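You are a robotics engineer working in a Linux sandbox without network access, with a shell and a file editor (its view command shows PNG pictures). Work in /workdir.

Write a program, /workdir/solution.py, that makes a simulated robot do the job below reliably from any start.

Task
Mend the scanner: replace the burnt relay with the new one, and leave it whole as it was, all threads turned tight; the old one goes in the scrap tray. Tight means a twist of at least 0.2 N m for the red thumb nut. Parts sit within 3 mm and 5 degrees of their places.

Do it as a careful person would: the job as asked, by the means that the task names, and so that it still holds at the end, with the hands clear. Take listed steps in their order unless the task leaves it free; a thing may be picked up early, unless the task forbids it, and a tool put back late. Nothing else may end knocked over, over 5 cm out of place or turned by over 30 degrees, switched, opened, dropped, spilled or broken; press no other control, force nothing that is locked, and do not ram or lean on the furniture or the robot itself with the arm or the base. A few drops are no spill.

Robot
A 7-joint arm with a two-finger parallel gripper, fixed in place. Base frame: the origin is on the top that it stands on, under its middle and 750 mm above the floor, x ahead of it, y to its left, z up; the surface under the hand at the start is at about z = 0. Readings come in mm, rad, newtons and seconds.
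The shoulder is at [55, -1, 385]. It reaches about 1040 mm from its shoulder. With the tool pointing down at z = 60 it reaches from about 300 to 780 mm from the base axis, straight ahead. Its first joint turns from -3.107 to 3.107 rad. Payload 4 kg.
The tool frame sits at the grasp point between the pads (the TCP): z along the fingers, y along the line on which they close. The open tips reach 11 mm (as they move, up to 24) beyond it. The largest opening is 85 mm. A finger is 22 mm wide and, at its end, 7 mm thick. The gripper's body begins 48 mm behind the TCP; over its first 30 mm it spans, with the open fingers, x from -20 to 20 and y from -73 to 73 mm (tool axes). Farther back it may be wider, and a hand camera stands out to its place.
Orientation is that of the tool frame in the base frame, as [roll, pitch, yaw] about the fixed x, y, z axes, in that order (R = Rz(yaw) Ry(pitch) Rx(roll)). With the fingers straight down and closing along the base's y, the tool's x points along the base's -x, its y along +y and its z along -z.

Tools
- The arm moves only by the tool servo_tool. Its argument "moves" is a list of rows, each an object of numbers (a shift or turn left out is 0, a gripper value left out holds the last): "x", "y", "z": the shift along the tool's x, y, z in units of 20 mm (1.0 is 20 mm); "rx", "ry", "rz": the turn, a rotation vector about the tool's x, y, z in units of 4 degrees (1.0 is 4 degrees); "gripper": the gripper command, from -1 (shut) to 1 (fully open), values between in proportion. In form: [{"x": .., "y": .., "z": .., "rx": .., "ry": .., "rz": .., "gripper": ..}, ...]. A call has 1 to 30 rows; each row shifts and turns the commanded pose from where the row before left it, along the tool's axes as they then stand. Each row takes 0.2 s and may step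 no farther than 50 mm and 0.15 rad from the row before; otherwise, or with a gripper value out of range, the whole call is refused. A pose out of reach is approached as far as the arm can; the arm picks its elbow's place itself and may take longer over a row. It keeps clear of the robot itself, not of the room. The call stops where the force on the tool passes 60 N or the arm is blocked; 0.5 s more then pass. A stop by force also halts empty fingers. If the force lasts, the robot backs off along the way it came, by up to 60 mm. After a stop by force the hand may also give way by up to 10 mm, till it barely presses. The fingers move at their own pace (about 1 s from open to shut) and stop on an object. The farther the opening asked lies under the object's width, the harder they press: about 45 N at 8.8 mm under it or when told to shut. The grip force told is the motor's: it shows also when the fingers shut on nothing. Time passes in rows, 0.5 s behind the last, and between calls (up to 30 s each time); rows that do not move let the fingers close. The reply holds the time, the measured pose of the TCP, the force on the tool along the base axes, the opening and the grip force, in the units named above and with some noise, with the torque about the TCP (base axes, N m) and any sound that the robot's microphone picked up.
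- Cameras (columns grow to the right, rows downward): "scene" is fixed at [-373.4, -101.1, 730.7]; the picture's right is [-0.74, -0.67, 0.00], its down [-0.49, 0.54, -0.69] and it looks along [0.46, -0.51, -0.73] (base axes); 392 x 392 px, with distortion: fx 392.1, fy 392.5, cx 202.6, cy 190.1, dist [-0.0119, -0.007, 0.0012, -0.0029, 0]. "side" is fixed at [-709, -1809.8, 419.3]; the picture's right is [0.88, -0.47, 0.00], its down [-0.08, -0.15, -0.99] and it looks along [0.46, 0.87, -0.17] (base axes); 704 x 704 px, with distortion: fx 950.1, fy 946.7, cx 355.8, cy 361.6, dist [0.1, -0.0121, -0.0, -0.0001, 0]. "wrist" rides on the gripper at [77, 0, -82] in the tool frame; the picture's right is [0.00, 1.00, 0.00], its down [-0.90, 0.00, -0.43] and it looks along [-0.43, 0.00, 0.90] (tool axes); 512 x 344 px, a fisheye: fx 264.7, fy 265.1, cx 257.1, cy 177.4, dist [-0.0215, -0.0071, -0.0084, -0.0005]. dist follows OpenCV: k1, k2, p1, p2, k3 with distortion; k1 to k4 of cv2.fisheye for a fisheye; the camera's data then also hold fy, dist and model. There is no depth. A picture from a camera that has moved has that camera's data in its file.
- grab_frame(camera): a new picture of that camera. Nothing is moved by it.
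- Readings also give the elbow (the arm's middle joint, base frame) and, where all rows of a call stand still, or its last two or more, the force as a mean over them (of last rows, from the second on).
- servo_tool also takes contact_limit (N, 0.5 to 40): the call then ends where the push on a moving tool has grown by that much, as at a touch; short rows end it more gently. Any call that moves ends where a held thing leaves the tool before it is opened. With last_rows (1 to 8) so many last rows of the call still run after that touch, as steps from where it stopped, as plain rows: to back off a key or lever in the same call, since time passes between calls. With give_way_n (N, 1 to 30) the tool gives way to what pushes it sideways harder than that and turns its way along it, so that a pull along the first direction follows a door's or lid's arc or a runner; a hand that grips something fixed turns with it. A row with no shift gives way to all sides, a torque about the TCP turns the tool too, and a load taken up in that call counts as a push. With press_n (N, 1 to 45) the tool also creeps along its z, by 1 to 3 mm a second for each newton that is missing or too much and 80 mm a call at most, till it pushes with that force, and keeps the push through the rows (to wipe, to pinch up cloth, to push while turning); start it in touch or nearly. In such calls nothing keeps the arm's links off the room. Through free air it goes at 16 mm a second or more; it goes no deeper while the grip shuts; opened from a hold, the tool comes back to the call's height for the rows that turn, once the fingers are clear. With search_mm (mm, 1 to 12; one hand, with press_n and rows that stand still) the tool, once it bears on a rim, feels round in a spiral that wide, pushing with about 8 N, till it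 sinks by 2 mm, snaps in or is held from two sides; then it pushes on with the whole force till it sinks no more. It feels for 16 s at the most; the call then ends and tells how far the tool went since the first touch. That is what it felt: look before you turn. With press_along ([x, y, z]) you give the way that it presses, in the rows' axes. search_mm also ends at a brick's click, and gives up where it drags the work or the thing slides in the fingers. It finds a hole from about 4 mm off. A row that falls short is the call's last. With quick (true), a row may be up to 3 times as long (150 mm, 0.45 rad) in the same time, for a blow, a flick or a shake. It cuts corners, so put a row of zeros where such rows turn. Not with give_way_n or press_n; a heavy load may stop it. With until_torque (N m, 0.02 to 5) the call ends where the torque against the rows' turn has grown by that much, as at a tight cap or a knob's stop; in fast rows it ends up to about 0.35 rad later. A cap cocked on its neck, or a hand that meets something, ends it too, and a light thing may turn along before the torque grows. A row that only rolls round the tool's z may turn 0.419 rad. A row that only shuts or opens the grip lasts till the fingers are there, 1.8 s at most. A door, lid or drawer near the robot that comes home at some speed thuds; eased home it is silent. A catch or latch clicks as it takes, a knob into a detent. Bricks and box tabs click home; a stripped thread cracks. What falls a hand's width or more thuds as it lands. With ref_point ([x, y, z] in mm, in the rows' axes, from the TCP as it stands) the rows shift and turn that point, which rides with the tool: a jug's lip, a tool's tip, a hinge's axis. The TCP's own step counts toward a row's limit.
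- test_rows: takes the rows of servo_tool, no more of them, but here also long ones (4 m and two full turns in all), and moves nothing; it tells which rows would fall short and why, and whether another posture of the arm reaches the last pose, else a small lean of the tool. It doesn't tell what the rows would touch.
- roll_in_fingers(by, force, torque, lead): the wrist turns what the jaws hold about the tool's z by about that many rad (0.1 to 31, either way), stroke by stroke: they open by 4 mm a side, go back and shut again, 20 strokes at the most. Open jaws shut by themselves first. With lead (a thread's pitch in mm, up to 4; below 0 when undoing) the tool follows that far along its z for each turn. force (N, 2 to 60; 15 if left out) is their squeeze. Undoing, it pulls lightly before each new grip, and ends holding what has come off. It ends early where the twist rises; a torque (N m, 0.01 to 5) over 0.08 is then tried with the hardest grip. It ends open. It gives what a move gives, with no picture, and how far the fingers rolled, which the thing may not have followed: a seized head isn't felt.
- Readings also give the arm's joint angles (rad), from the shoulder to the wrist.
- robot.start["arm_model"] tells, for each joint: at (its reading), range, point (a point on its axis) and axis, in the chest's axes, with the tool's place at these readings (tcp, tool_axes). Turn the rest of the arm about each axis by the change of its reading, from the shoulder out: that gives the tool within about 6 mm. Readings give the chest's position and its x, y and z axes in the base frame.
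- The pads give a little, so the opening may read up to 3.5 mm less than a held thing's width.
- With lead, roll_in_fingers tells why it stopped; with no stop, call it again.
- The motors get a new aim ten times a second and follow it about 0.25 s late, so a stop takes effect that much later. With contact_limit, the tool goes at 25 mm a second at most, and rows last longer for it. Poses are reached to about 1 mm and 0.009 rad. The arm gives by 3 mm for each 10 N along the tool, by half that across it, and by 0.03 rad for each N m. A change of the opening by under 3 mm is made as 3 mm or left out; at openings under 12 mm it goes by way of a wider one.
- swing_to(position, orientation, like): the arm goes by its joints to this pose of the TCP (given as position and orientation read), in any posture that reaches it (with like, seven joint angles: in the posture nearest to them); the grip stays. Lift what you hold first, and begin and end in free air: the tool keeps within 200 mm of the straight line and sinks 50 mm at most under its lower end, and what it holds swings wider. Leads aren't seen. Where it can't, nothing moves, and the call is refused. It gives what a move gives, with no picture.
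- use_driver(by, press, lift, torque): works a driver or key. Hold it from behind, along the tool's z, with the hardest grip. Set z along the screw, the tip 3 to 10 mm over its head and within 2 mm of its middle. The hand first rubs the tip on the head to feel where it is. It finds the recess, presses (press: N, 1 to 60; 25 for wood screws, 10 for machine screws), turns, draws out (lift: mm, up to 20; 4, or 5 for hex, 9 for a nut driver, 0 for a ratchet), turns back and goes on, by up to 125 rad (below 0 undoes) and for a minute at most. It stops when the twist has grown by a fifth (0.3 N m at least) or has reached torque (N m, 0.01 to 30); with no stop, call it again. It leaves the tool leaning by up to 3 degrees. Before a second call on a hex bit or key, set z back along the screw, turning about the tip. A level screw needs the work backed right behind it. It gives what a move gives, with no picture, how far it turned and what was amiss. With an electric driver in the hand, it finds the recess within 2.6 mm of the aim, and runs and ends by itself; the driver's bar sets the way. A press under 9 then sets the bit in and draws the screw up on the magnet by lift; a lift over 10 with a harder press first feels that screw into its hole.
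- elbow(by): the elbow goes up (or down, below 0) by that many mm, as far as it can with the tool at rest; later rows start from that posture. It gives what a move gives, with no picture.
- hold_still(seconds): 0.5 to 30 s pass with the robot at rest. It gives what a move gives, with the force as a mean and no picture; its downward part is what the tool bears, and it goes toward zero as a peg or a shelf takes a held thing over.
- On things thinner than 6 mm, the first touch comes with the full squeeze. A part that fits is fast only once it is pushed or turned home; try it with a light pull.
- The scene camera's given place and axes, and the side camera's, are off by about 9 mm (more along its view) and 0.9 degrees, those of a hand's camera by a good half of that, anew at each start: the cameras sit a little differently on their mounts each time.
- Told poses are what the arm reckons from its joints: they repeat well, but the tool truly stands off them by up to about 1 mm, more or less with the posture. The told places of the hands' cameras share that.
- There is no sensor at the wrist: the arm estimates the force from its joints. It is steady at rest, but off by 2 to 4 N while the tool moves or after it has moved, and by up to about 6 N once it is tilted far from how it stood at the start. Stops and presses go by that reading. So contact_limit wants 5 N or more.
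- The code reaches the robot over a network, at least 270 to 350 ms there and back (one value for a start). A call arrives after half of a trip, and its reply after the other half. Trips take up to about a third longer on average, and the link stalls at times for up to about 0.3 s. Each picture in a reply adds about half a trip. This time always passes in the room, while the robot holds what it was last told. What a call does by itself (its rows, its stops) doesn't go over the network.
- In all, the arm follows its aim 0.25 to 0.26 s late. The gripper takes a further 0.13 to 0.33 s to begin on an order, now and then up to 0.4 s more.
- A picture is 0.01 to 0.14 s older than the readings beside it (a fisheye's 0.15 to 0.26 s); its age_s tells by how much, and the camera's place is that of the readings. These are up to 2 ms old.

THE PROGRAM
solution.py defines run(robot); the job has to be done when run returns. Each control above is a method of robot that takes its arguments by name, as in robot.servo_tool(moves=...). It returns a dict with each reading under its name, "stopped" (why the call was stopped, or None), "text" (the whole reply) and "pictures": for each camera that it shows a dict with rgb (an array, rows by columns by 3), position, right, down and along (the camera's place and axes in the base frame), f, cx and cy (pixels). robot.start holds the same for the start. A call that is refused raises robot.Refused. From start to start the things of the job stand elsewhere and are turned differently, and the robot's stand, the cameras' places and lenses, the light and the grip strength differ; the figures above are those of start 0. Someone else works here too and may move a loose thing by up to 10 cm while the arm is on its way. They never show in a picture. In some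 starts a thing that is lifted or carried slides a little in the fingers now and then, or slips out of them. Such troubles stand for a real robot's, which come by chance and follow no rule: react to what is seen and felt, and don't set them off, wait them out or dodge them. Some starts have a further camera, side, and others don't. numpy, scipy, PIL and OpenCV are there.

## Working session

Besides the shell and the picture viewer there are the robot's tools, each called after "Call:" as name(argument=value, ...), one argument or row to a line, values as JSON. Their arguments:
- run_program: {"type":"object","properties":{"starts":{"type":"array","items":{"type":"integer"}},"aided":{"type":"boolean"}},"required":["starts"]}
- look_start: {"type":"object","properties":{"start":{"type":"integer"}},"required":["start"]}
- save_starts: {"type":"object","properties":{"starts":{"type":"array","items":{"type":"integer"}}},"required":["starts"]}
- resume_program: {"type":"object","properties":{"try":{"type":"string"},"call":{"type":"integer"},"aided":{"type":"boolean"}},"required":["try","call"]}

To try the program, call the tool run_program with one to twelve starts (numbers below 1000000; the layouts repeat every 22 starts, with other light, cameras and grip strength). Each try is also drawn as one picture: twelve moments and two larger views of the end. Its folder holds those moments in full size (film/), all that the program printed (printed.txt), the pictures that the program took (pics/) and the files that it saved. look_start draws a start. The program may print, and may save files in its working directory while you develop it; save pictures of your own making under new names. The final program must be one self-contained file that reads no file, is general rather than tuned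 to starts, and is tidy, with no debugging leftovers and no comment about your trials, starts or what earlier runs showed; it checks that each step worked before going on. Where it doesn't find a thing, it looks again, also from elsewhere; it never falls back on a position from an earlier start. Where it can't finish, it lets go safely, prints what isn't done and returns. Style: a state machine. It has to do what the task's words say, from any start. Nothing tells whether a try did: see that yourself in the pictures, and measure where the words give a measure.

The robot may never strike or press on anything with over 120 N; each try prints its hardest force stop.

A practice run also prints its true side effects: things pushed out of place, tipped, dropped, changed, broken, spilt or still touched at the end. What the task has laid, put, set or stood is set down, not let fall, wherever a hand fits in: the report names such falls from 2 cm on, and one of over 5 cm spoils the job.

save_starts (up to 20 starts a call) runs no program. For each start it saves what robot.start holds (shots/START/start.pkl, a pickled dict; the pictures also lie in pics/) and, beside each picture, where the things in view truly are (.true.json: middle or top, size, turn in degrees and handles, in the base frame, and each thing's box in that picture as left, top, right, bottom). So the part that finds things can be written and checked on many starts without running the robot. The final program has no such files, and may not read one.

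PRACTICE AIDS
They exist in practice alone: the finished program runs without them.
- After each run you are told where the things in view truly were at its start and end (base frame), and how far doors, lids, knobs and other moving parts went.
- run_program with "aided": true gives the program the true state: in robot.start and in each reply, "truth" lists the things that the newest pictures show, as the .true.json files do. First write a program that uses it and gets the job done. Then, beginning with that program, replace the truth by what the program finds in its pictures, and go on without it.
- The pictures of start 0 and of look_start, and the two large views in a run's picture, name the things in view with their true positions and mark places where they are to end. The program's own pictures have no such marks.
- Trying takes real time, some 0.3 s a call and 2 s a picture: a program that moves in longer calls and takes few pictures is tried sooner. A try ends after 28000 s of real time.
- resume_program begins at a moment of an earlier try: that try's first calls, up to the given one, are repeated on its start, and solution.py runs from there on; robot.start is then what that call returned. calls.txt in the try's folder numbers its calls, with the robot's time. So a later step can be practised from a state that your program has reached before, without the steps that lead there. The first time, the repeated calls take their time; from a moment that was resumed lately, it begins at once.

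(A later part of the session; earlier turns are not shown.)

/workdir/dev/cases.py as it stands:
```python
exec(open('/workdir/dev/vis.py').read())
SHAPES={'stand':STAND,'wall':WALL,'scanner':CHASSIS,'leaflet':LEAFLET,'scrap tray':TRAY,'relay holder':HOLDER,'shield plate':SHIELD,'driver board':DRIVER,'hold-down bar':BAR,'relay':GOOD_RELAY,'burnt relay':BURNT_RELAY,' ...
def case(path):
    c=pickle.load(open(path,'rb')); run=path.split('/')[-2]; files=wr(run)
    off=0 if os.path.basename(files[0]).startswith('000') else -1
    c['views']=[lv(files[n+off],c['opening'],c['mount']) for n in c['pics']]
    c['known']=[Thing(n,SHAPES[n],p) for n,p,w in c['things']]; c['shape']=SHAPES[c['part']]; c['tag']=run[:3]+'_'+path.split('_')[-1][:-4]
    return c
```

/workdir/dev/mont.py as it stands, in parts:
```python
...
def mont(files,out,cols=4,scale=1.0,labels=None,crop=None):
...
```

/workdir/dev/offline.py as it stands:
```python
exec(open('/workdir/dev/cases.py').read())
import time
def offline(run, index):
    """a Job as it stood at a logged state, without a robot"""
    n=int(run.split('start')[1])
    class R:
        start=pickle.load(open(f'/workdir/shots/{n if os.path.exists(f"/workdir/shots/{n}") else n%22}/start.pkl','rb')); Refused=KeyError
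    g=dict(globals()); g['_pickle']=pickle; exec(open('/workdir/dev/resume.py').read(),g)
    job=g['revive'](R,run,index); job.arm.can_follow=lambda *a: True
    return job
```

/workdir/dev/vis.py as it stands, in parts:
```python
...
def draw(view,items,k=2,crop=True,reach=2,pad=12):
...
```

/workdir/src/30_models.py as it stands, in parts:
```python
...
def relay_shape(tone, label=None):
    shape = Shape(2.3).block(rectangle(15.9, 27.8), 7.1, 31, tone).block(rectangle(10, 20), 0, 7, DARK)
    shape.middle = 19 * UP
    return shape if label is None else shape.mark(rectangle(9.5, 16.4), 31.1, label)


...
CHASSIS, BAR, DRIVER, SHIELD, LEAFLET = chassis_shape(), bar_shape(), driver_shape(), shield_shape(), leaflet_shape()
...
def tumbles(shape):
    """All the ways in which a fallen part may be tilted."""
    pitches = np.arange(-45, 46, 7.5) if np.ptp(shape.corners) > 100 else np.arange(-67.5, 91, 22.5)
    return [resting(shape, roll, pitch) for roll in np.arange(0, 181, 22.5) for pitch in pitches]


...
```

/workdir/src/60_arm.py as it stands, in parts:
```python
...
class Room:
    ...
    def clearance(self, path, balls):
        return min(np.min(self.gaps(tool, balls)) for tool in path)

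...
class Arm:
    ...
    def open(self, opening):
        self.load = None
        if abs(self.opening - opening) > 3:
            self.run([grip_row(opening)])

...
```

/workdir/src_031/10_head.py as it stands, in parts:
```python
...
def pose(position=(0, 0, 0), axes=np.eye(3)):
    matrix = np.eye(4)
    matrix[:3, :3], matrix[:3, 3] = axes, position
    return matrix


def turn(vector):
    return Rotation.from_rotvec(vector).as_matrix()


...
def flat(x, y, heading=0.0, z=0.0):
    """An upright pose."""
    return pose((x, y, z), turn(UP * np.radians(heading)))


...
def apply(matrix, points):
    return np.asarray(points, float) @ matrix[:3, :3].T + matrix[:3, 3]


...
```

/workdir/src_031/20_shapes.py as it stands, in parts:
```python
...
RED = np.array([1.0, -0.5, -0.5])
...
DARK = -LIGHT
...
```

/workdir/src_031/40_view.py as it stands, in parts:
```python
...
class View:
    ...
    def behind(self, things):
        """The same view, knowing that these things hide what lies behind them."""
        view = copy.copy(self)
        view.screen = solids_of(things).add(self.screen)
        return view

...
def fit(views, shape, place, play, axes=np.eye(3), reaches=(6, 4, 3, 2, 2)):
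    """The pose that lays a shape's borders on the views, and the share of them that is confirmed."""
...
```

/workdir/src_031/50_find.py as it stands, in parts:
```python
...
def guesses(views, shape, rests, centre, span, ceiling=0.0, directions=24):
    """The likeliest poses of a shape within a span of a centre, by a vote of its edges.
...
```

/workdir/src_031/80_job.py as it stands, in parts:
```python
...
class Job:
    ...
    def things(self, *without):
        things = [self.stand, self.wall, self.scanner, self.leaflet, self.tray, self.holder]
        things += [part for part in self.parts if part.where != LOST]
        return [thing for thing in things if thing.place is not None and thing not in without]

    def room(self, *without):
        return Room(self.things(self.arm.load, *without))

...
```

```bash
cd /workdir; ls runs | grep 034 | tr '\n' ' '; echo; cat runs/034_start*/log.txt | grep -c '## injected'; for s in 2 7 15 16 21; do echo "--- $s"; grep -n '^##\|^!!' runs/034_start$s/log.txt | cut -c1-150 | awk '!seen[$2 $3 $4 $5 $6 $7 $8 $9]++'; done; echo; grep -n 'locate BURNT\|fit BURNT' runs/034_start2/log.txt | cut -c1-150 | head -24
```

```text
034_start12 034_start15 034_start16 034_start17 034_start2 034_start21 034_start3 034_start6 034_start7 034_start9 
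28
--- 2
116:## injected drop of first thumb nut in feel<lower<set_down at [572.3 275.9  56.4]
118:!! park: the first thumb nut slipped out of the fingers
215:## injected drop of shield plate in feel<lower<set_down at [458.6 195.3  35.8]
287:## injected drop of burnt relay in look_from<look_closely<find at [486.9 415.9 149. ]
289:!! scrap: the burnt relay slipped out of the fingers
452:!! set_right: the burnt relay is nowhere to be seen
696:!! set_right: the burnt relay is no longer where it was
--- 7
55:## injected drop of new relay in feel<lower<set_down at [515.4 203.9  58.9]
57:!! lay_down: the new relay slipped out of the fingers
279:## injected drop of hold-down bar in set_down<leave_on_bench<park at [355.7 227.6 155.3]
281:!! park: the hold-down bar slipped out of the fingers
309:!! set_right: the hand cannot get at the hold-down bar
--- 15
115:## injected drop of first thumb nut in feel<draw_up<unscrew at [318.4 231.5 146.3]
117:!! unscrew: the first thumb nut slipped out of the fingers
230:## injected drop of second thumb nut in set_down<leave_on_bench<park at [330.3 217.9 162. ]
232:!! park: the second thumb nut slipped out of the fingers
277:## injected drop of shield plate in set_down<leave_on_bench<park at [288.9 364.2 158.6]
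279:!! park: the shield plate slipped out of the fingers
377:!! search: the shield plate is nowhere to be seen
--- 16
60:## injected drop of new relay in feel<lower<set_down at [285.  541.8  61. ]
62:!! lay_down: the new relay slipped out of the fingers
227:!! park: the shield plate is not borne at the height of the bench
231:## injected drop of shield plate in feel<draw_up<back_off at [272.2 392.3  62.1]
233:!! back_off: the shield plate slipped out of the fingers
260:!! set_right: the hand cannot get at the shield plate
--- 21
272:## injected drop of hold-down bar in feel<lower<set_down at [265.1 188.2  33.6]
274:!! park: the hold-down bar slipped out of the fingers
358:## injected drop of new relay in look_from<scanner_views<measure_scanner at [616.2 -75.7 169.9]
360:!! mount: the new relay slipped out of the fingers
684:## injected drop of first thumb nut in mount at [533.1  88.2 153.7]
686:!! mount: the first thumb nut slipped out of the fingers
765:!! set_right: the first thumb nut is no longer where it was
922:!! set_right: the hand cannot get at the second thumb nut
1040:!! lay_down: the second thumb nut is not borne at the height of the bench

303:    locate BURNT_RELAY spot<look_closely<find q0.41 at [460.05 294.25  22.28  -0.16  24.75 123.84]
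308:    locate BURNT_RELAY spot<find<search q0.53 at [524.25 230.14   7.95 151.23  90.     0.  ]
320:    locate BURNT_RELAY spot<look_closely<find q0.52 at [479.18 203.     3.42  44.8  -21.17 -60.07]
331:    locate BURNT_RELAY spot<look_closely<find q0.52 at [445.91 188.42   2.46 -24.63  -8.05 -61.32]
336:    locate BURNT_RELAY spot<find<search q0.59 at [430.19 180.74   7.95 152.25  90.     0.  ]
348:    locate BURNT_RELAY spot<look_closely<find q0.54 at [477.11 201.68   1.97 -35.19  20.4  120.76]
359:    locate BURNT_RELAY spot<look_closely<find q0.39 at [578.62 363.35  30.84 154.31  83.34 120.31]
365:    locate BURNT_RELAY spot<find<search q0.61 at [483.77 140.78  31.   180.     0.   -59.61]
377:    locate BURNT_RELAY spot<look_closely<find q0.50 at [471.85 203.04  -2.23  16.07  -7.63 -59.47]
388:    locate BURNT_RELAY spot<look_closely<find q0.61 at [480.11 141.77  29.61 173.94   5.77 121.1 ]
400:    locate BURNT_RELAY spot<look_closely<find q0.50 at [477.58 205.7    2.59  42.61  -8.56 -61.24]
405:    locate BURNT_RELAY spot<find<set_right q0.52 at [485.96 143.4   31.   180.     0.   -65.06]
417:    locate BURNT_RELAY spot<look_closely<find q0.37 at [473.69 129.89  13.37   2.65 -19.59 118.61]
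424:    locate BURNT_RELAY spot<find<set_right q0.57 at [398.69 161.46   7.95 -37.84  90.     0.  ]
435:    locate BURNT_RELAY spot<look_closely<find q0.42 at [403.12 205.67  14.34   0.57  43.34 119.53]
440:    locate BURNT_RELAY spot<find<set_right q0.61 at [ 482.9   139.76   31.   -180.      0.    121.14]
451:    locate BURNT_RELAY spot<look_closely<find q0.00 at [444.92 184.91  -2.73  33.1   13.64 112.66]
465:    locate BURNT_RELAY spot<look_closely<find q0.41 at [443.94 186.97   1.05 -30.08 -11.01 -62.88]
471:    locate BURNT_RELAY spot<find<set_right q0.51 at [483.1  141.7   31.   180.     0.   -66.66]
483:    locate BURNT_RELAY spot<look_closely<find q0.41 at [ 507.19  227.27   41.41 -179.85    7.67 -151.13]
488:    locate BURNT_RELAY spot<find<set_right q0.55 at [398.8  161.35   7.95 -37.75  90.     0.  ]
499:    locate BURNT_RELAY spot<look_closely<find q0.39 at [ 402.84  167.05    1.39    5.43  -48.14 -153.28]
504:    locate BURNT_RELAY spot<find<set_right q0.59 at [484.29 140.87  31.   180.     0.   -57.72]
514:    locate BURNT_RELAY spot<look_closely<find q0.47 at [478.31 206.03   1.79  43.78  -8.36 -60.47]
```

View /workdir/runs/034_start2/film.png

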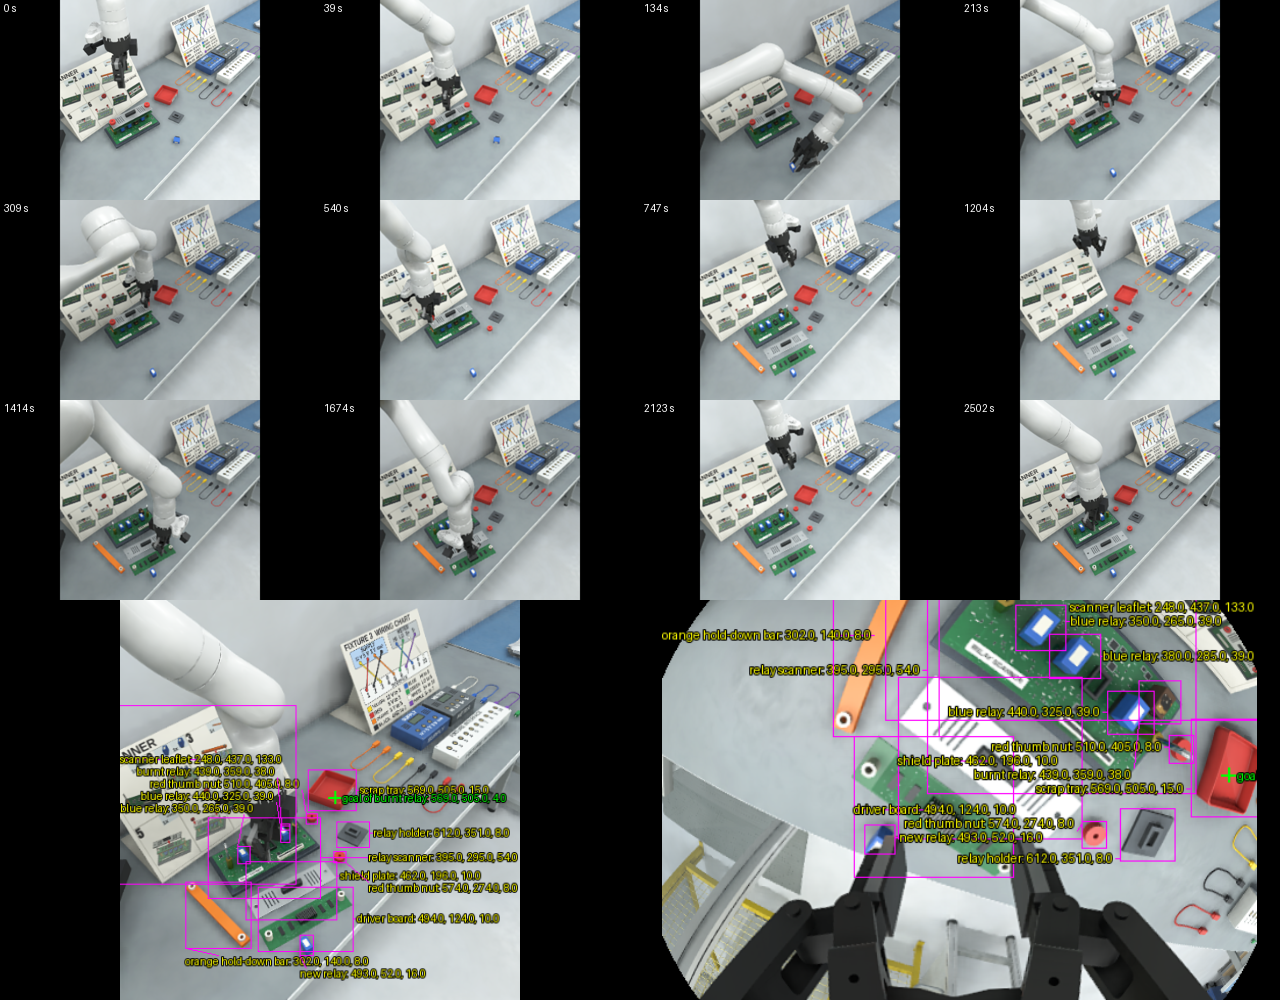

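```bash
cd /workdir; sed -n 1,100p src/50_find.py; cat src/40_view.py
```

```text
# ---------------------------------------------------------------- finding things

def bench_grid(centre, count, cell):
    """Points on the bench, count cells to each side of a centre; the first index runs along x."""
    steps = np.arange(-count, count + 1) * cell
    return np.stack(np.broadcast_arrays(steps[:, None] + centre[0], steps[None] + centre[1], 0.0), -1)


def border_maps(view, grid, tone, directions):
    """For each direction, how clearly the tone drops that way at each point of a level grid."""
    pixels = view.project(grid)
    level = cv2.GaussianBlur(view.colours(pixels) @ tone.astype(np.float32), (0, 0), 0.8)
    slope_x, slope_y = np.gradient(level)
    size = np.hypot(slope_x, slope_y) + 1e-6
    weight = np.minimum(size / 6, 1) * cv2.erode(view.inside(pixels).astype(np.uint8), np.ones((5, 5)))
    ways = circle(2, sides=directions).astype(np.float32)
    agreement = np.maximum(np.tensordot(ways, -np.array([slope_x, slope_y]) / size, 1), 0)
    return weight * np.square(np.square(agreement))


def border_stacks(views, grid, cell, tone, levels, directions):
    """For each level, counted in cells over the bench, the border maps of it and of every second level above."""
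    order = sorted(levels, key=lambda level: (level % 2, level))
    volume = np.empty((len(order), directions, *grid.shape[:2]), np.uint8)
    for index, level in enumerate(order):
        maps = sum(border_maps(view, grid + UP * level * cell, tone, directions) for view in views)
        volume[index] = maps * 255 / len(views)
    return {level: volume[index:] for index, level in enumerate(order)}


def borders_from_above(shape, count):
    """Some points on the borders that a shape shows from above, their outward bearings and their tones."""
    rows = np.vstack([shape.outline(400 * unit(side) + 1000 * UP) for side in range(45, 360, 90)])
    rows = rows[np.abs(rows[:, 1, 2]) < 0.9]
    rows = rows[np.linspace(0, len(rows) - 1, count).astype(int)]
    normals = np.cross(rows[:, 1], UP)
    return rows[:, 0], bearing(normals.T * np.sign((normals * rows[:, 2]).sum(1))), list(map(tuple, rows[:, 5]))


def guesses(views, shape, rests, centre, span, ceiling=0.0, directions=24):
    """The likeliest poses of a shape within a span of a centre, by a vote of its edges.

    Each rest is tried at every heading, and raised off the bench up to the ceiling.
    """
    size = np.linalg.norm(shape.edges[:, 0] - shape.middle, axis=1).max()
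    cell = max(min(size / 12, 4.0), span / 130, 2.5 if ceiling else 1.0)
    borders = [borders_from_above(Shape().add(shape, rest), 60 if ceiling else 90) for rest in rests]
    reach = max(np.linalg.norm(points[:, :2], axis=1).max() for points, _, _ in borders)
    inner, rim, rises = int(span / cell), int(reach / cell) + 1, np.arange(0, int(ceiling / cell) + 1, 2)
    grid, width = bench_grid(centre, inner + rim, cell), 2 * inner + 1
    levels, found = collections.defaultdict(set), []
    for points, _, tones in borders:
        for z, tone in zip(points[:, 2], tones):
            levels[tone].update(round(z / cell) + rises)
    by_tone = {tone: border_stacks(views, grid, cell, np.array(tone), levels[tone], directions) for tone in levels}
    for rest, (points, outward, tones) in zip(rests, borders):
        stacks = [by_tone[tone][round(z / cell)][:len(rises)] for z, tone in zip(points[:, 2], tones)]
        best, best_heading = np.zeros((2, len(rises), width, width), np.int16)
        for heading in range(0, 360, int(np.degrees(2 * cell / reach)) or 1):
            cells = np.round(apply(flat(0, 0, heading), points)[:, :2] / cell).astype(int) + rim
            ways = np.round((outward + heading) * directions / 360).astype(int) % directions
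            score = np.zeros_like(best)
            for maps, way, (i, j) in zip(stacks, ways, cells):
                score += maps[:, way, i:i + width, j:j + width]
            best_heading[score > best] = heading
            best = np.maximum(best, score)
        top = best.max(0)
        peaks = np.argwhere((top == cv2.dilate(top, np.ones((9, 9)))) & (top > 10 * len(points)))
        for i, j in peaks[np.argsort(-top[tuple(peaks.T)])[:40]]:
            k = best[:, i, j].argmax()
            found.append((top[i, j], flat(*grid[i + rim, j + rim, :2], best_heading[k, i, j], rises[k] * cell) @ rest))
    return [place for _, place in sorted(found, key=lambda guess: -guess[0])]


def quarter_turns(shape, place):
    """A pose turned round the shape's middle, about whichever of its axes stands upright."""
    axis, middle = np.eye(3)[np.abs(place[2, :3]).argmax()], pose(shape.middle)
    return [place @ middle @ pose(axes=turn(axis * quarter * np.pi / 2)) @ inverse(middle) for quarter in range(4)]


def locate(views, shape, rests, centre, span, allowed=lambda place: True, rise=0.0, tilt=0.0, ceiling=0.0,
           hunch=None):
    """The pose of a shape that the views confirm best, and how well they do."""
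    def plausible(place):
        return any(view.shows(apply(place, shape.middle)) for view in views) and allowed(place)

    def evidence(found):
        place, quality = found
        return allowed(place) * quality ** 2 * sum(len(Borders(view, shape, place, 2).points) for view in views)

    def best_of(places):
        play, reaches = [10, 10, rise, tilt, tilt, 10], (8, 6, 4, 3, 2, 2)
        return max((fit(views, shape, place, play, reaches=reaches) for place in places), key=evidence)

    votes = filter(plausible, guesses(views, shape, rests, centre, span, ceiling))
    likeliest = list(itertools.islice(votes, 60 if ceiling else 8)) + ([] if hunch is None else [hunch])
    if not likeliest:
        return None, 0.0
    place, quality = best_of(quarter_turns(shape, best_of(likeliest)[0]))
    return place, quality * allowed(place)

# ---------------------------------------------------------------- pictures

class View:
    """One picture with its camera; a hand's view also knows where the fingers are in the way."""

    def __init__(self, picture, tool=None, opening=None, mount=np.zeros(6)):
        self.image = cv2.GaussianBlur(np.asarray(picture['rgb'], np.float32), (0, 0), 0.6)
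        self.told = pose(picture['position'], np.array([picture[k] for k in ('right', 'down', 'along')]).T)
        self.focal = np.array([picture['f'], picture.get('fy', picture['f'])])
        self.centre = np.array([picture['cx'], picture['cy']])
        self.fisheye = picture.get('model') == 'fisheye'
        self.distortion = np.append(picture.get('dist', []), np.zeros(5))
        self.mount = mount
        self.screen = Shape() if tool is None else Shape().add(hand_shape(opening), tool)

    def behind(self, things):
        """The same view, knowing that these things hide what lies behind them."""
        view = copy.copy(self)
        view.screen = solids_of(things).add(self.screen)
        return view

    def camera(self, mount=None):
        mount = self.mount if mount is None else mount
        return self.told @ pose(mount[:3], turn(np.radians(mount[3:])))

    @property
    def eye(self):
        return self.camera()[:3, 3]

    def project(self, points, mount=None):
        """Pixels of points; those outside the lens's field go far off the picture."""
        local, k = apply(inverse(self.camera(mount)), points), self.distortion
        off_axis = np.hypot(local[..., 0], local[..., 1]) + 1e-9
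        angle = np.arctan2(off_axis, local[..., 2])
        if self.fisheye:
            plane = local[..., :2] * (angle * np.polyval([*k[3::-1], 1], angle ** 2) / off_axis)[..., None]
        else:
            x, y = (local[..., i] / np.maximum(local[..., 2], 1e-3) for i in (0, 1))
            square = x * x + y * y
            gain = np.polyval([k[4], k[1], k[0], 1], square)
            plane = np.stack([x * gain + 2 * k[2] * x * y + k[3] * (square + 2 * x * x),
                              y * gain + 2 * k[3] * x * y + k[2] * (square + 2 * y * y)], -1)
        plane[angle > (0.98 if self.fisheye else 0.85)] = -10
        return plane * self.focal + self.centre

    def inside(self, pixels, margin=2):
        height, width = self.image.shape[:2]
        return ((pixels >= margin) & (pixels <= [width - 1 - margin, height - 1 - margin])).all(-1)

    def colours(self, pixels):
        pixels = np.asarray(pixels, np.float32)
        return cv2.remap(self.image, pixels[..., 0], pixels[..., 1], cv2.INTER_LINEAR,
                         borderMode=cv2.BORDER_REPLICATE)

    def shows(self, points):
        points = np.asarray(points, float)
        hidden = self.screen.hides(self.eye, points.reshape(-1, 3), 0).reshape(points.shape[:-1])
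        return self.inside(self.project(points)) & ~hidden


class Borders:
    """Where a view shows the borders of a shape, looked for within so many pixels of its pose."""

    def __init__(self, view, shape, place, reach):
        rows = shape.outline(apply(inverse(place), view.eye))
        rows = rows[view.shows(apply(place, rows[:, 0] + rows[:, 2]))]
        pixels, ahead, outward = (view.project(apply(place, rows[:, 0] + step))
                                  for step in (0, 0.1 * rows[:, 1], 0.1 * rows[:, 2]))
        good = view.inside(pixels) & view.inside(ahead) & (np.linalg.norm(ahead - pixels, axis=1) > 1e-3)
        rows, pixels, along, outward = rows[good], pixels[good], (ahead - pixels)[good], (outward - pixels)[good]
        along /= np.linalg.norm(along, axis=1, keepdims=True)
        normals = along[:, ::-1] * [1, -1]
        self.normals = normals * np.sign((normals * outward).sum(1, keepdims=True))
        self.view, self.points = view, rows[:, 0]
        self.offsets, self.strength = np.zeros(len(rows)), np.zeros(len(rows))
        if len(rows):
            self._search(pixels, along, rows[:, 5], reach)
        self.targets = (pixels * self.normals).sum(1) + self.offsets

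    def _search(self, pixels, along, tones, reach):
        steps = np.arange(-reach - 1.5, reach + 1.6, 0.5)
        lines = pixels[:, None] + steps[None, :, None] * self.normals[:, None]
        colours = sum(self.view.colours(lines + side * along[:, None]) for side in (-0.8, 0, 0.8)) / 3
        profile = np.einsum('nsc,nc->ns', colours, tones)
        drop, steps = profile[:, :-4] - profile[:, 4:], steps[2:-2]
        before, middle, after = drop[:, :-2], drop[:, 1:-1], drop[:, 2:]
        peaks = np.where((middle >= before) & (middle > after), np.maximum(middle, 0), 0)
        best = (np.sqrt(peaks) * np.exp(-0.5 * (steps[1:-1] / reach) ** 2)).argmax(1)
        before, middle, after, peak = (a[np.arange(len(best)), best] for a in (before, middle, after, peaks))
        fraction = (before - after) / np.minimum(before - 2 * middle + after, -1e-6)
        self.offsets = steps[1:-1][best] + 0.25 * np.clip(fraction, -1, 1)
        self.strength = np.clip((peak - 4) / 16, 0, 1)

    def misses(self, place, mount=None):
        return (self.view.project(apply(place, self.points), mount) * self.normals).sum(1) - self.targets


def settle(measure, start, play, reaches):
    """Fit parameters to borders; measure(values, reach) gives a miss function and the borders' strength.

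    Each parameter is held to its start within its play, and a play of 0 fixes it.  The last
    parameter is the pixels by which blur swells every shape.
    """
    values, play = np.array(start, float), np.array(play, float)
    free = np.flatnonzero(play)
    for reach in reaches:
        miss, strength = measure(values, reach)
        if len(strength) < 6:
            break
        base = miss(values)
        slopes = np.stack([(miss(values + 0.02 * np.eye(len(values))[i]) - base) / 0.02 for i in free], 1)
        step = np.zeros(len(free))
        for scale in np.geomspace(reach, max(0.5, reach / 5), 5):
            weights = strength / (1 + ((base + slopes @ step) / scale) ** 2) ** 2 / max(0.6, scale) ** 2
            normal = slopes.T @ (slopes * weights[:, None]) + np.diag(play[free] ** -2.0)
            step = -np.linalg.solve(normal, slopes.T @ (weights * base) + (values - start)[free] / play[free] ** 2)
        values[free] += step
    miss, strength = measure(values, 2.0)
    support = strength * np.exp(-0.5 * (miss(values) / 0.9) ** 2)
    return values, support.sum() / max(len(support), 12)


def nudged(place, values, axes=np.eye(3)):
    """A pose shifted (mm) and turned about its origin (degrees) along the given axes."""
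    return pose(place[:3, 3] + axes @ values[:3], turn(axes @ np.radians(values[3:6])) @ place[:3, :3])


def fit(views, shape, place, play, axes=np.eye(3), reaches=(6, 4, 3, 2, 2)):
    """The pose that lays a shape's borders on the views, and the share of them that is confirmed."""
    def measure(values, reach):
        found = [Borders(view, shape, nudged(place, values, axes), reach) for view in views]
        return (lambda v: np.concatenate([b.misses(nudged(place, v, axes)) for b in found]) + v[6],
                np.concatenate([b.strength for b in found]))

    values, quality = settle(measure, np.zeros(7), [*play, 0.15], reaches)
    return nudged(place, values, axes), quality


def fit_mount(views, shape, place, mount):
    """Learn how the hand's camera truly sits, from views of one thing on the bench from several sides."""
    def measure(values, reach):
        for view in views:
            view.mount = values[6:12]
        found = [Borders(view, shape, nudged(place, values), reach) for view in views]
        return (lambda v: np.concatenate([b.misses(nudged(place, v), v[6:12]) for b in found]) + v[12],
                np.concatenate([b.strength for b in found]))

    start = np.concatenate([np.zeros(6), mount, [0]])
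    play = [20, 20, 0, 0, 0, 10, 8, 8, 8, 1.5, 1.5, 1.5, 0.3]
    values, quality = settle(measure, start, play, (14, 12, 9, 6, 4, 3, 2, 2))
    return values[6:12], nudged(place, values), quality
```

```bash
cd /workdir; sed -n 287,303p runs/034_start2/log.txt | cut -c1-130 | grep pic; sed -n 277,292p runs/034_start15/log.txt | cut -c1-150 | grep 'pic\|locate'; grep -n 'locate SHIELD' runs/034_start15/log.txt | head -8 | cut -c1-140;  sed -n 279,309p runs/034_start7/log.txt | cut -c1-150 | grep 'pic\|locate'; sed -n 215,260p runs/034_start16/log.txt | cut -c1-220 | grep -v 'look_from\|raise_el'; cat dev/vis.py dev/mont.py
```

```text
    pic 45 look_from<look_closely<find op41.5
    pic 46 look_from<look_closely<find op41.5
    pic 47 look_from<look_closely<find op41.5
    pic 48 look_from<look_closely<find op41.5
    pic 39 look_from<look_closely<find op25.9
    pic 40 look_from<look_closely<find op25.9
    pic 41 look_from<look_closely<find op25.9
    pic 42 look_from<look_closely<find op25.9
293:    locate SHIELD spot<look_closely<find q0.49 at [ 380.86  383.52   29.8  -140.69    6.69  -50.72]
298:    locate SHIELD spot<find<search q0.61 at [383.22 389.2    0.     0.     0.   130.52]
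309:    locate SHIELD spot<look_closely<find q0.54 at [379.72 380.99  33.53 132.37  -6.92 129.43]
320:    locate SHIELD spot<look_closely<find q0.47 at [ 380.41  384.29   30.25 -141.25    6.66  -50.74]
326:    locate SHIELD spot<find<search q0.49 at [386.57 390.     0.     0.     0.   -52.29]
337:    locate SHIELD spot<look_closely<find q0.54 at [379.83 381.19  33.43 133.09  -7.   129.4 ]
348:    locate SHIELD spot<look_closely<find q0.50 at [ 224.77  277.85   68.48 -138.53   -0.28  -47.7 ]
354:    locate SHIELD spot<find<search q0.58 at [385.29 391.     0.     0.     0.   128.38]
    pic 43 look_from<look_closely<find op36.1
    pic 44 look_from<look_closely<find op36.1
    pic 45 look_from<look_closely<find op36.1
    pic 46 look_from<look_closely<find op36.1
    locate BAR spot<look_closely<find q0.93 at [360.38 195.6    1.83  -0.59  -0.06 -14.42]
    pic 47 look_from<look_closely<find op36.1
    pic 48 look_from<look_closely<find op36.1
    pic 49 look_from<look_closely<find op36.1
    pic 50 look_from<look_closely<find op36.1
    locate BAR spot<look_closely<find q0.93 at [360.42 195.77   1.66   0.99   0.12 165.53]
== park shield plate
  558 set_down<leave_on_bench<park [271.1 392.7  74.4] tw28 ln0.4 F[-2.1, -1.1, 0.5] Tz0.14 op12.0 g40.8 q3=-0.06 q6=0.45 eg326 
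    pic 30 measure_in_hand<set_down<leave_on_bench op12.0
    fit SHIELD measure_in_hand<set_down<leave_on_bench q0.89 d[ 0.43 -0.77 -0.   -0.13 -0.44 -0.36] at [270.4  391.81  44.3   -0.24  -0.44 -90.58]
    in hand shield plate ok=True q0.89 d[-0.44 -0.77  0.  ] [ 0.13 -0.44  0.36] now [-0.74 -0.8  30.1 ] at [270.4  391.81  44.3   -0.24  -0.44 -90.58]
  561 feel<lower<set_down [271.4 392.3  45.9] tw28 ln0.3 F[-1.3, -0.8, -1.0] Tz0.06 op12.0 g40.5 q3=-0.05 q6=0.38 eg325 stopped in row 8: TOUCH row's line, as far along as the tool got
  562 feel<lower<set_down [272.  393.8  44.5] tw28 ln0.3 F[-1.8, -0.6, -2.5] Tz0.11 op12.0 g40.7 q3=-0.05 q6=0.39 eg324 stopped in row 3: TOUCH row's line, as far along as the tool got
    pic 31 measure_in_hand<set_down<leave_on_bench op12.0
    fit SHIELD measure_in_hand<set_down<leave_on_bench q0.92 d[ 0.35  0.74  0.    0.2  -1.74 -0.1 ] at [272.03 392.61  14.4   -0.04  -2.07 -90.9 ]
    in hand shield plate ok=True q0.91 d[-0.35  0.74  0.  ] [-0.2  -1.74  0.08] now [-1.1  -0.07 30.1 ] at [272.03 392.61  14.4   -0.04  -2.07 -90.9 ]
  564 feel<lower<set_down [271.5 392.3  42.9] tw27 ln0.6 F[0.7, -0.9, -0.8] Tz0.01 op12.0 g40.5 q3=-0.05 q6=0.36 eg323 stopped in row 2: TOUCH row's line, as far along as the tool got
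  566 feel<lower<set_down [271.9 393.3  42.4] tw27 ln0.7 F[-0.5, -0.2, -1.1] Tz0.06 op12.0 g40.9 q3=-0.05 q6=0.36 eg323 stopped in row 2: TOUCH row's line, as far along as the tool got
!! park: the shield plate is not borne at the height of the bench
  567 feel<draw_up<back_off [272.3 392.4  62.6] tw28 ln0.8 F[-0.5, 0.3, 0.0] Tz-0.07 op19.2 g0.1 q3=-0.07 q6=0.39 eg331 
  569 feel<draw_up<back_off [272.1 392.3  62.1] tw27 ln0.8 F[-0.5, 0.4, 0.0] Tz-0.07 op19.2 g0.1 q3=-0.07 q6=0.40 eg330 
  570 feel<draw_up<back_off [272.2 392.3  62.1] tw28 ln0.8 F[-0.6, 0.3, 0.0] Tz-0.07 op0.0 g30.6 q3=-0.07 q6=0.40 eg330 
## injected drop of shield plate in feel<draw_up<back_off at [272.2 392.3  62.1]
  570 feel<draw_up<back_off [272.2 392.3  62.1] tw28 ln0.8 F[-0.6, 0.3, 0.0] Tz-0.07 op0.0 g30.6 q3=-0.07 q6=0.40 eg330 
!! back_off: the shield plate slipped out of the fingers
  572 open<back_off [272.1 392.3  62.1] tw27 ln0.8 F[-0.6, 0.4, 0.0] Tz-0.06 op26.0 g0.0 q3=-0.07 q6=0.40 eg330 
  573 feel<draw_up<back_off [271.3 392.6  82. ] tw27 ln0.8 F[-1.2, 0.5, -0.1] Tz0.01 op26.0 g0.0 q3=-0.07 q6=0.44 eg327 
== search shield plate
    locate SHIELD spot<look_closely<find q0.89 at [268.06 390.52   9.03  18.11  -0.08 -92.5 ]
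== set_right shield plate
    locate SHIELD spot<look_closely<find q0.87 at [268.11 390.51   9.34  18.38  -0.08 -92.5 ]
!! set_right: the hand cannot get at the shield plate
import sys,glob,json,os,pickle,re
sys.path.insert(0,'/workdir/dev')
from mont import mont
import cam
for f in sorted(glob.glob('/workdir/src/*.py')): exec(compile(open(f).read(),f,'exec'),globals())
np.set_printoptions(precision=2,suppress=True,linewidth=170)
_d=pickle.load(open('/workdir/shots/0/start.pkl','rb')); _p=_d['pictures']['wrist']
TOOL_IN_CAM=inverse(pose(_p['position'],np.array([_p[k] for k in ('right','down','along')]).T))@pose(_d['position'],Rotation.from_euler('xyz',_d['orientation']).as_matrix())
def lv(path,opening=85,mount=np.zeros(6)):
    path=path[:-4] if path.endswith('.png') else path
    p=cam.load(path)
    if 'wrist' not in path: v=View(p)
    else: v=View(p,View(p).told@TOOL_IN_CAM,opening,np.array(mount,float))
    v.rgb=p['rgb']; v.path=path; return v
def draw(view,items,k=2,crop=True,reach=2,pad=12):
    im=cv2.resize((255*(view.rgb[:,:,::-1]/255.)**0.8).astype(np.uint8),None,fx=k,fy=k,interpolation=cv2.INTER_CUBIC); al=[]
    for shape,place in items:
        b=Borders(view,shape,place,reach); uv=view.project(apply(place,b.points)); al.append(uv)
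        for u,s,o in zip(uv,b.strength,b.offsets):
            col=(0,255,255) if s>.3 and abs(o)<.6 else (255,0,255) if s>.3 else (0,0,255)
            cv2.circle(im,tuple(np.round(((u+.5)*k-.5)*16).astype(int)),16,col,-1,cv2.LINE_AA,4)
    al=np.vstack(al)
    if crop and len(al):
        lo=np.maximum(al.min(0)-pad,0).astype(int)*k; hi=(al.max(0)+pad).astype(int)*k; im=im[lo[1]:hi[1],lo[0]:hi[0]]
    return im
def wr(run): return sorted(glob.glob(f'/workdir/runs/{run}/pics/*wrist.png'))
def vec(T): return np.array([*T[:3,3],*np.degrees(Rotation.from_matrix(T[:3,:3]).as_euler('xyz'))])
def truth(n,name):
    d=json.load(open(f'/workdir/shots/{n}/pics/000_scene.true.json')); d=d if isinstance(d,list) else d['things']
    return [t for t in d if name in t['name']]
import sys,cv2,numpy as np
def mont(files,out,cols=4,scale=1.0,labels=None,crop=None):
    ims=[]
    for i,f in enumerate(files):
        im=cv2.imread(f) if isinstance(f,str) else f.copy()
        if crop: im=im[crop[1]:crop[3],crop[0]:crop[2]]
        im=cv2.resize(im,None,fx=scale,fy=scale,interpolation=cv2.INTER_CUBIC if scale>1 else cv2.INTER_AREA)
        if labels: cv2.putText(im,str(labels[i]),(4,16),0,0.55,(0,0,0),3);cv2.putText(im,str(labels[i]),(4,16),0,0.55,(0,255,255),1)
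        ims.append(im)
    h=max(i.shape[0] for i in ims);w=max(i.shape[1] for i in ims)
    rows=(len(ims)+cols-1)//cols
    M=np.zeros((rows*h,cols*w,3),np.uint8)
    for k,im in enumerate(ims):
        M[k//cols*h:k//cols*h+im.shape[0],k%cols*w:k%cols*w+im.shape[1]]=im
    cv2.imwrite(out,M)
if __name__=='__main__':
    out,cols,scale=sys.argv[1],int(sys.argv[2]),float(sys.argv[3]);fs=sys.argv[4:]
    mont(fs,out,cols,scale,[f.split('/')[-1][:-4] for f in fs])
```

```bash
cd /workdir; for f in runs/02[0-9]_*/printed.txt runs/03[01]_*/printed.txt; do grep -H 'slipped' $f; done 2>/dev/null | cut -c6-100; cat src/20_shapes.py
```

```text
020_start16/printed.txt:park: the second thumb nut slipped out of the fingers
020_start17/printed.txt:park: the driver board slipped out of the fingers
020_start18/printed.txt:mount: the new relay slipped out of the fingers
020_start34/printed.txt:park: the hold-down bar slipped out of the fingers
020_start34/printed.txt:mount: the hold-down bar slipped out of the fingers
025_start17/printed.txt:lay_down: the new relay slipped out of the fingers
025_start34/printed.txt:park: the driver board slipped out of the fingers
025_start34/printed.txt:lift_off: the hold-down bar slipped out of the fingers
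028_start15/printed.txt:lift_off: the driver board slipped out of the fingers
030_start102/printed.txt:park: the hold-down bar slipped out of the fingers
030_start102/printed.txt:mount: the new relay slipped out of the fingers
031_start113/printed.txt:lay_down: the new relay slipped out of the fingers
031_start113/printed.txt:park: the first thumb nut slipped out of the fingers

# ---------------------------------------------------------------- shapes

# A tone is a mix of red, green and blue that is higher inside a shape than around it.
RED = np.array([1.0, -0.5, -0.5])
GREEN = np.array([-0.8, 1.3, -0.5])
BLUE = np.array([-0.8, -0.2, 1.0])
ORANGE = np.array([1.0, -0.3, -0.7])
LIGHT = np.array([0.33, 0.34, 0.33])
CREAM = np.array([1.0, 0.3, -1.0])
WHITE_ON_BLUE = np.array([0.8, 0.2, 0.0])
WHITE_ON_ORANGE = np.array([0.0, 0.2, 0.8])
DARK = -LIGHT


def rectangle(length, width, x=0.0, y=0.0):
    return np.array([[1, 1], [-1, 1], [-1, -1], [1, -1]]) * [length / 2, width / 2] + [x, y]


def circle(diameter, x=0.0, y=0.0, sides=24):
    angles = np.arange(sides) * 2 * np.pi / sides
    return np.stack([np.cos(angles), np.sin(angles)], 1) * diameter / 2 + [x, y]


class Shape:
    """Convex blocks and flat marks, kept as points on their edges and as planes that hide."""

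    def __init__(self, spacing=4.0):
        self.spacing = spacing
        self.edges = np.zeros((0, 6, 3))    # point, tangent, outward, two face normals, tone
        self.solids = []
        self.corners = np.zeros((0, 3))

    def _edge(self, start, end, outward, first, second, tone):
        length = np.linalg.norm(end - start)
        count = max(1, int(length / self.spacing + 0.37))
        rows = np.tile([start, (end - start) / length, outward, first, second, tone], (count, 1, 1))
        rows[:, 0] += np.outer((np.arange(count) + 0.5) / count, end - start)
        self.edges = np.concatenate([self.edges, rows])

    @staticmethod
    def _sides(outline, z):
        points = np.column_stack([outline, np.full(len(outline), z)])
        following = np.roll(points, -1, 0)
        normals = np.cross(following - points, UP)
        return points, following, normals / np.linalg.norm(normals, axis=1, keepdims=True)

    def mark(self, outline, z, tone, facing=1):
        for start, end, normal in zip(*self._sides(outline, z)):
            self._edge(start, end, normal, UP * facing, np.zeros(3), tone)
        return self

    def block(self, outline, low, high, tone=None):
        points, following, normals = self._sides(outline, low)
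        rise = UP * (high - low)
        offsets = np.append((points * normals).sum(1), [high, -low])
        self.solids.append((np.vstack([normals, UP, -UP]), offsets))
        self.corners = np.vstack([self.corners, points, points + rise])
        if tone is not None:
            for start, end, normal, before in zip(points, following, normals, np.roll(normals, 1, 0)):
                self._edge(start, end, normal - UP, normal, -UP, tone)
                self._edge(start + rise, end + rise, normal + UP, normal, UP, tone)
                self._edge(start, start + rise, normal + before, normal, before, tone)
        return self

    def add(self, other, place=np.eye(4), edges=True):
        """Take in another shape; without its edges it only hides."""
        if edges:
            rows = other.edges.copy()
            rows[:, :5] = rows[:, :5] @ place[:3, :3].T
            rows[:, 0] += place[:3, 3]
            self.edges = np.concatenate([self.edges, rows])
        for normals, offsets in other.solids:
            normals = normals @ place[:3, :3].T
            self.solids.append((normals, offsets + normals @ place[:3, 3]))
        self.corners = np.vstack([self.corners, apply(place, other.corners)])
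        return self

    def middle(self):
        return (self.corners.min(0) + self.corners.max(0)) / 2

    def balls(self):
        """Points on the shape, as balls without size."""
        return np.pad(np.vstack([self.corners, self.edges[::3, 0]]), ((0, 0), (0, 1)))

    def hides(self, eye, points, skin=0.15):
        """Which points lie behind a block, seen from the eye."""
        hidden, rays = np.zeros(len(points), bool), (points - eye).T
        for normals, offsets in self.solids:
            speed = normals @ rays
            speed[np.abs(speed) < 1e-9] = 1e-9
            crossing = (offsets - skin - normals @ eye)[:, None] / speed
            enter = np.where(speed < 0, crossing, 0).max(0)
            leave = np.where(speed > 0, crossing, 1).min(0)
            hidden |= np.maximum(enter, 0) < np.minimum(leave, 1)
        return hidden

    def outline(self, eye):
        """The edge points that show as a border of the shape, seen from the eye."""
        sight = eye - self.edges[:, 0]
        sight /= np.linalg.norm(sight, axis=1, keepdims=True)
        first, second = (self.edges[:, 3] * sight).sum(1), (self.edges[:, 4] * sight).sum(1)
        is_mark = ~self.edges[:, 4].any(1)
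        rows = self.edges[np.where(is_mark, first > 0.2, first * second < 0)]
        return rows[~self.hides(eye, rows[:, 0] + 0.3 * rows[:, 2])]


def hand_shape(opening):
    """The fingers and their links, in the tool frame."""
    shape, half, tip = Shape(), opening / 2, finger_reach(opening)
    for side in (-1, 1):
        shape.block(rectangle(25, 10, 0, side * (half + 4.5)), tip - 40, tip + 1)
        shape.block(rectangle(31, 32, 0, side * (half + 15)), tip - 62, tip - 36)
        shape.block(rectangle(42, 68, 0, side * 43), -100, tip - 52)
    return shape.block(rectangle(48, 60), -120, -52)
```

```bash
cd /workdir; python - <<'E'
import sys,glob; sys.path.insert(0,'dev')
from mont import mont
def w(run,ns):
    f=sorted(glob.glob(f'runs/{run}/pics/*wrist.png')); off=0 if '/000' in f[0] else -1
    return [f[n+off] for n in ns]
mont(w('034_start2',[45,46,47,48])+w('034_start15',[39,40,41,42])+w('034_start7',[47,48])+w('034_start16',[30,36]),'/tmp/m.png',3,1.0)
E
```

```text
(no output)
```

View /tmp/m.png

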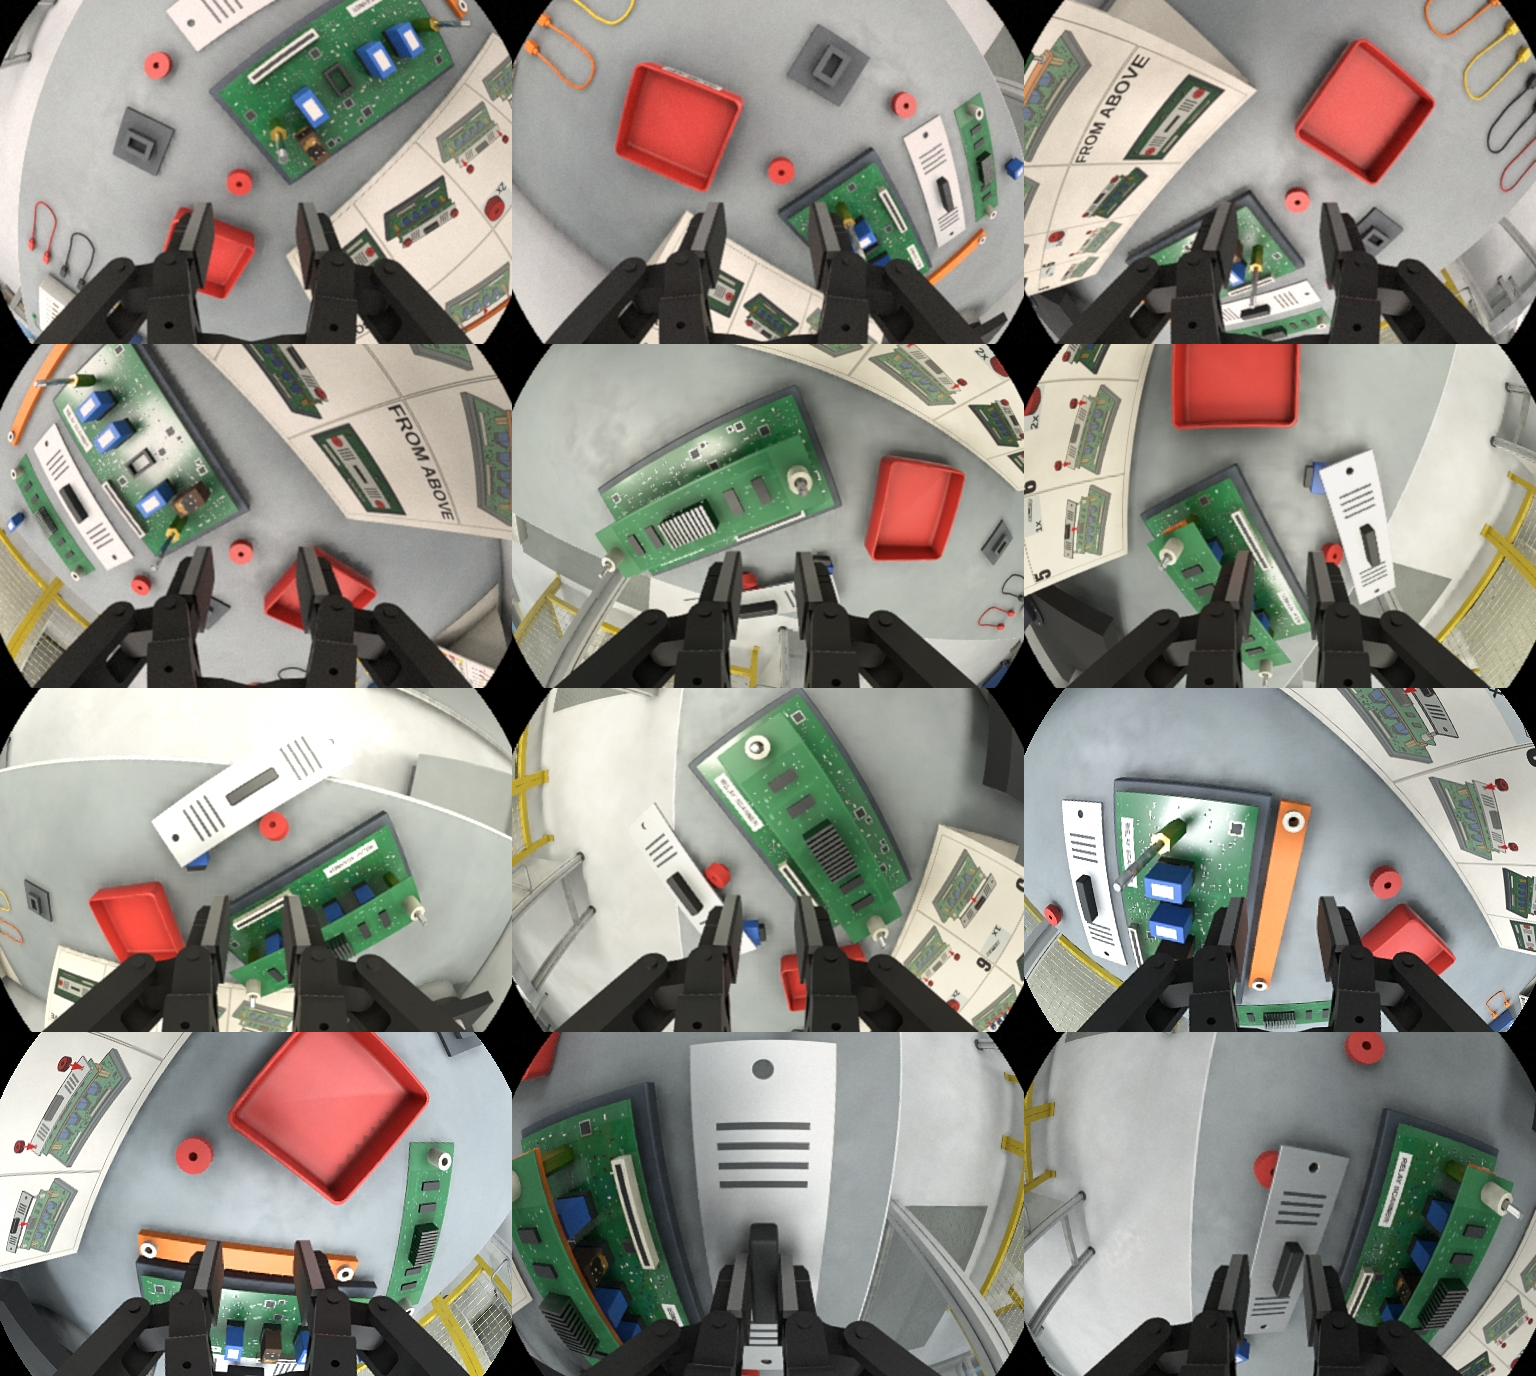

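```bash
cd /workdir; cat > /tmp/a5.py <<'E'
exec(open('/workdir/dev/offline.py').read())
def state(run,text,k=0):
    L=[l.strip() for l in open(f'/workdir/runs/{run}/log.txt') if l.startswith('==')]
    return offline(run,[i for i,l in enumerate(L) if l=='== '+text][k])
def pics(run,ns,op,job):
    f=wr(run); off=0 if os.path.basename(f[0]).startswith('000') else -1
    return [lv(f[n+off],op,job.arm.mount) for n in ns]
if __name__=='__main__':
    job=state('034_start15','search shield plate'); part=job.plates[0]
    V=[v.behind(job.things(part)) for v in pics('034_start15',[39,40,41,42],25.9,job)]
    best=max((fit(V,SHIELD,flat(386,389,129,z)@pose(axes=turn(np.radians([r,p,0]))),[10,10,10,10,10,10],reaches=(8,6,4,3,2,2)) for z in (3,8,14) for r in (-15,0,15) for p in (-7,0,7)),key=lambda f:f[1])
    print('shield',vec(best[0]),best[1], 'clear',job.room(part).clearance([best[0]],SHIELD.balls))
    for t in job.things(part):
        if t.name[:3] in('new','fir','sec'): print(t.name,vec(t.place))
    G=guesses(V,SHIELD,tumbles(SHIELD),np.array([288.9,364.2,0]),130,112)
    for i,g in enumerate(G[:400]):
        if np.linalg.norm(apply(g,SHIELD.middle)-apply(best[0],SHIELD.middle))<15 and g[2,2]>0.8: print(i,vec(g)); 
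        if i>100: break
    ims=[draw(v,[(SHIELD,best[0])],k=2) for v in V]
    job=state('034_start2','search burnt relay'); part=job.burnt
    V=[v.behind(job.things(part)) for v in pics('034_start2',[45,46,47,48],41.5,job)]
    for tone in (DARK,np.array([0,-.6,-.4]),np.array([.5,-.9,-.3]),RED,np.array([1,-1,0.])):
        sh=relay_shape(tone)
        best=max((fit(V,sh,flat(439,359,h,22.6),[4,4,4,4,4,4]) for h in (34,124)),key=lambda f:f[1]); print(tone,vec(best[0]),best[1])
    ims+=[draw(v,[(sh,best[0])],k=4,pad=25) for v in V]
    mont(ims,'/tmp/m.png',4)
E
python /tmp/a5.py; grep -n '== park second' -A8 runs/034_start16/log.txt | cut -c1-150;  grep -n '== park first' -A8 runs/034_start16/log.txt | cut -c1-150 | grep let_go; ls runs/*/case_*.pkl | wc -l
```

```text
shield [383.45 388.94   3.98   9.04  -7.08 129.3 ] 0.830920551514819 clear -12.718359407180666
first thumb nut [339.08 351.53   0.     0.     0.    44.77]
second thumb nut [339.61 352.     0.11  -1.05   0.   -15.7 ]
new relay [ 291.    432.09    0.04    0.2     0.08 -165.  ]
[-0.33 -0.34 -0.33] [436.34 358.78  22.7    0.89   0.32  35.48] 0.44496320270347295
[ 0.  -0.6 -0.4] [436.3  358.68  22.74   0.86   0.58  35.56] 0.5445803985900118
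[ 0.5 -0.9 -0.3] [436.6  358.6   23.11   0.81   0.76  34.53] 0.6986706910016636
[ 1.  -0.5 -0.5] [437.4  357.85  22.33  -2.06   0.68  33.37] 0.6432419774535756
[ 1. -1.  0.] [437.39 357.82  22.56  -1.91   0.82  33.53] 0.7188488192542565
190:== park second thumb nut
191-  517 set_down<leave_on_bench<park [248.6 206.7  69.9] tw27 ln0.4 F[0.0, -1.8, -0.2] Tz0.18 op26.8 g40.2 q3=0.04 q6=-0.02 eg336 
192-    pic 27 measure_in_hand<set_down<leave_on_bench op26.8
193-    fit NUT measure_in_hand<set_down<leave_on_bench q0.88 d[ 1.21  1.16  0.   -0.09  0.21 -0.  ] at [247.88 207.82  44.09  -0.41   0.44  74.37]
194-    in hand second thumb nut ok=True q0.89 d[ 1.05 -1.12 -0.04] [-0.23 -1.34 -0.  ] now [ 0.83 -1.1  25.76] at [247.88 207.65  44.13  -0.55   1.57
195-  527 feel<lower<set_down [248.3 207.6  26.3] tw26 ln1.4 F[-0.9, 0.0, 3.0] Tz0.19 op24.7 g40.5 q3=0.26 q6=-0.29 eg314 stopped in row 11: TOUCH row
196-  528 open<let_go<leave_on_bench [248.3 207.6  26.2] tw26 ln1.4 F[-0.9, -0.1, 1.0] Tz0.2 op41.6 g0.0 q3=0.25 q6=-0.29 eg314 
197-  530 leave_on_bench<park [248.8 207.8  71.9] tw26 ln1.4 F[0.2, 0.7, 0.6] Tz0.04 op41.6 g0.1 q3=0.07 q6=-0.08 eg336 
198-== unwind second thumb nut
146-  403 open<let_go<leave_on_bench [272.3 249.2  26.1] tw10 ln0.2 F[-0.6, -1.2, -0.5] Tz0.36 op41.6 g0.1 q3=0.00 q6=-0.00 eg321 
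12
```

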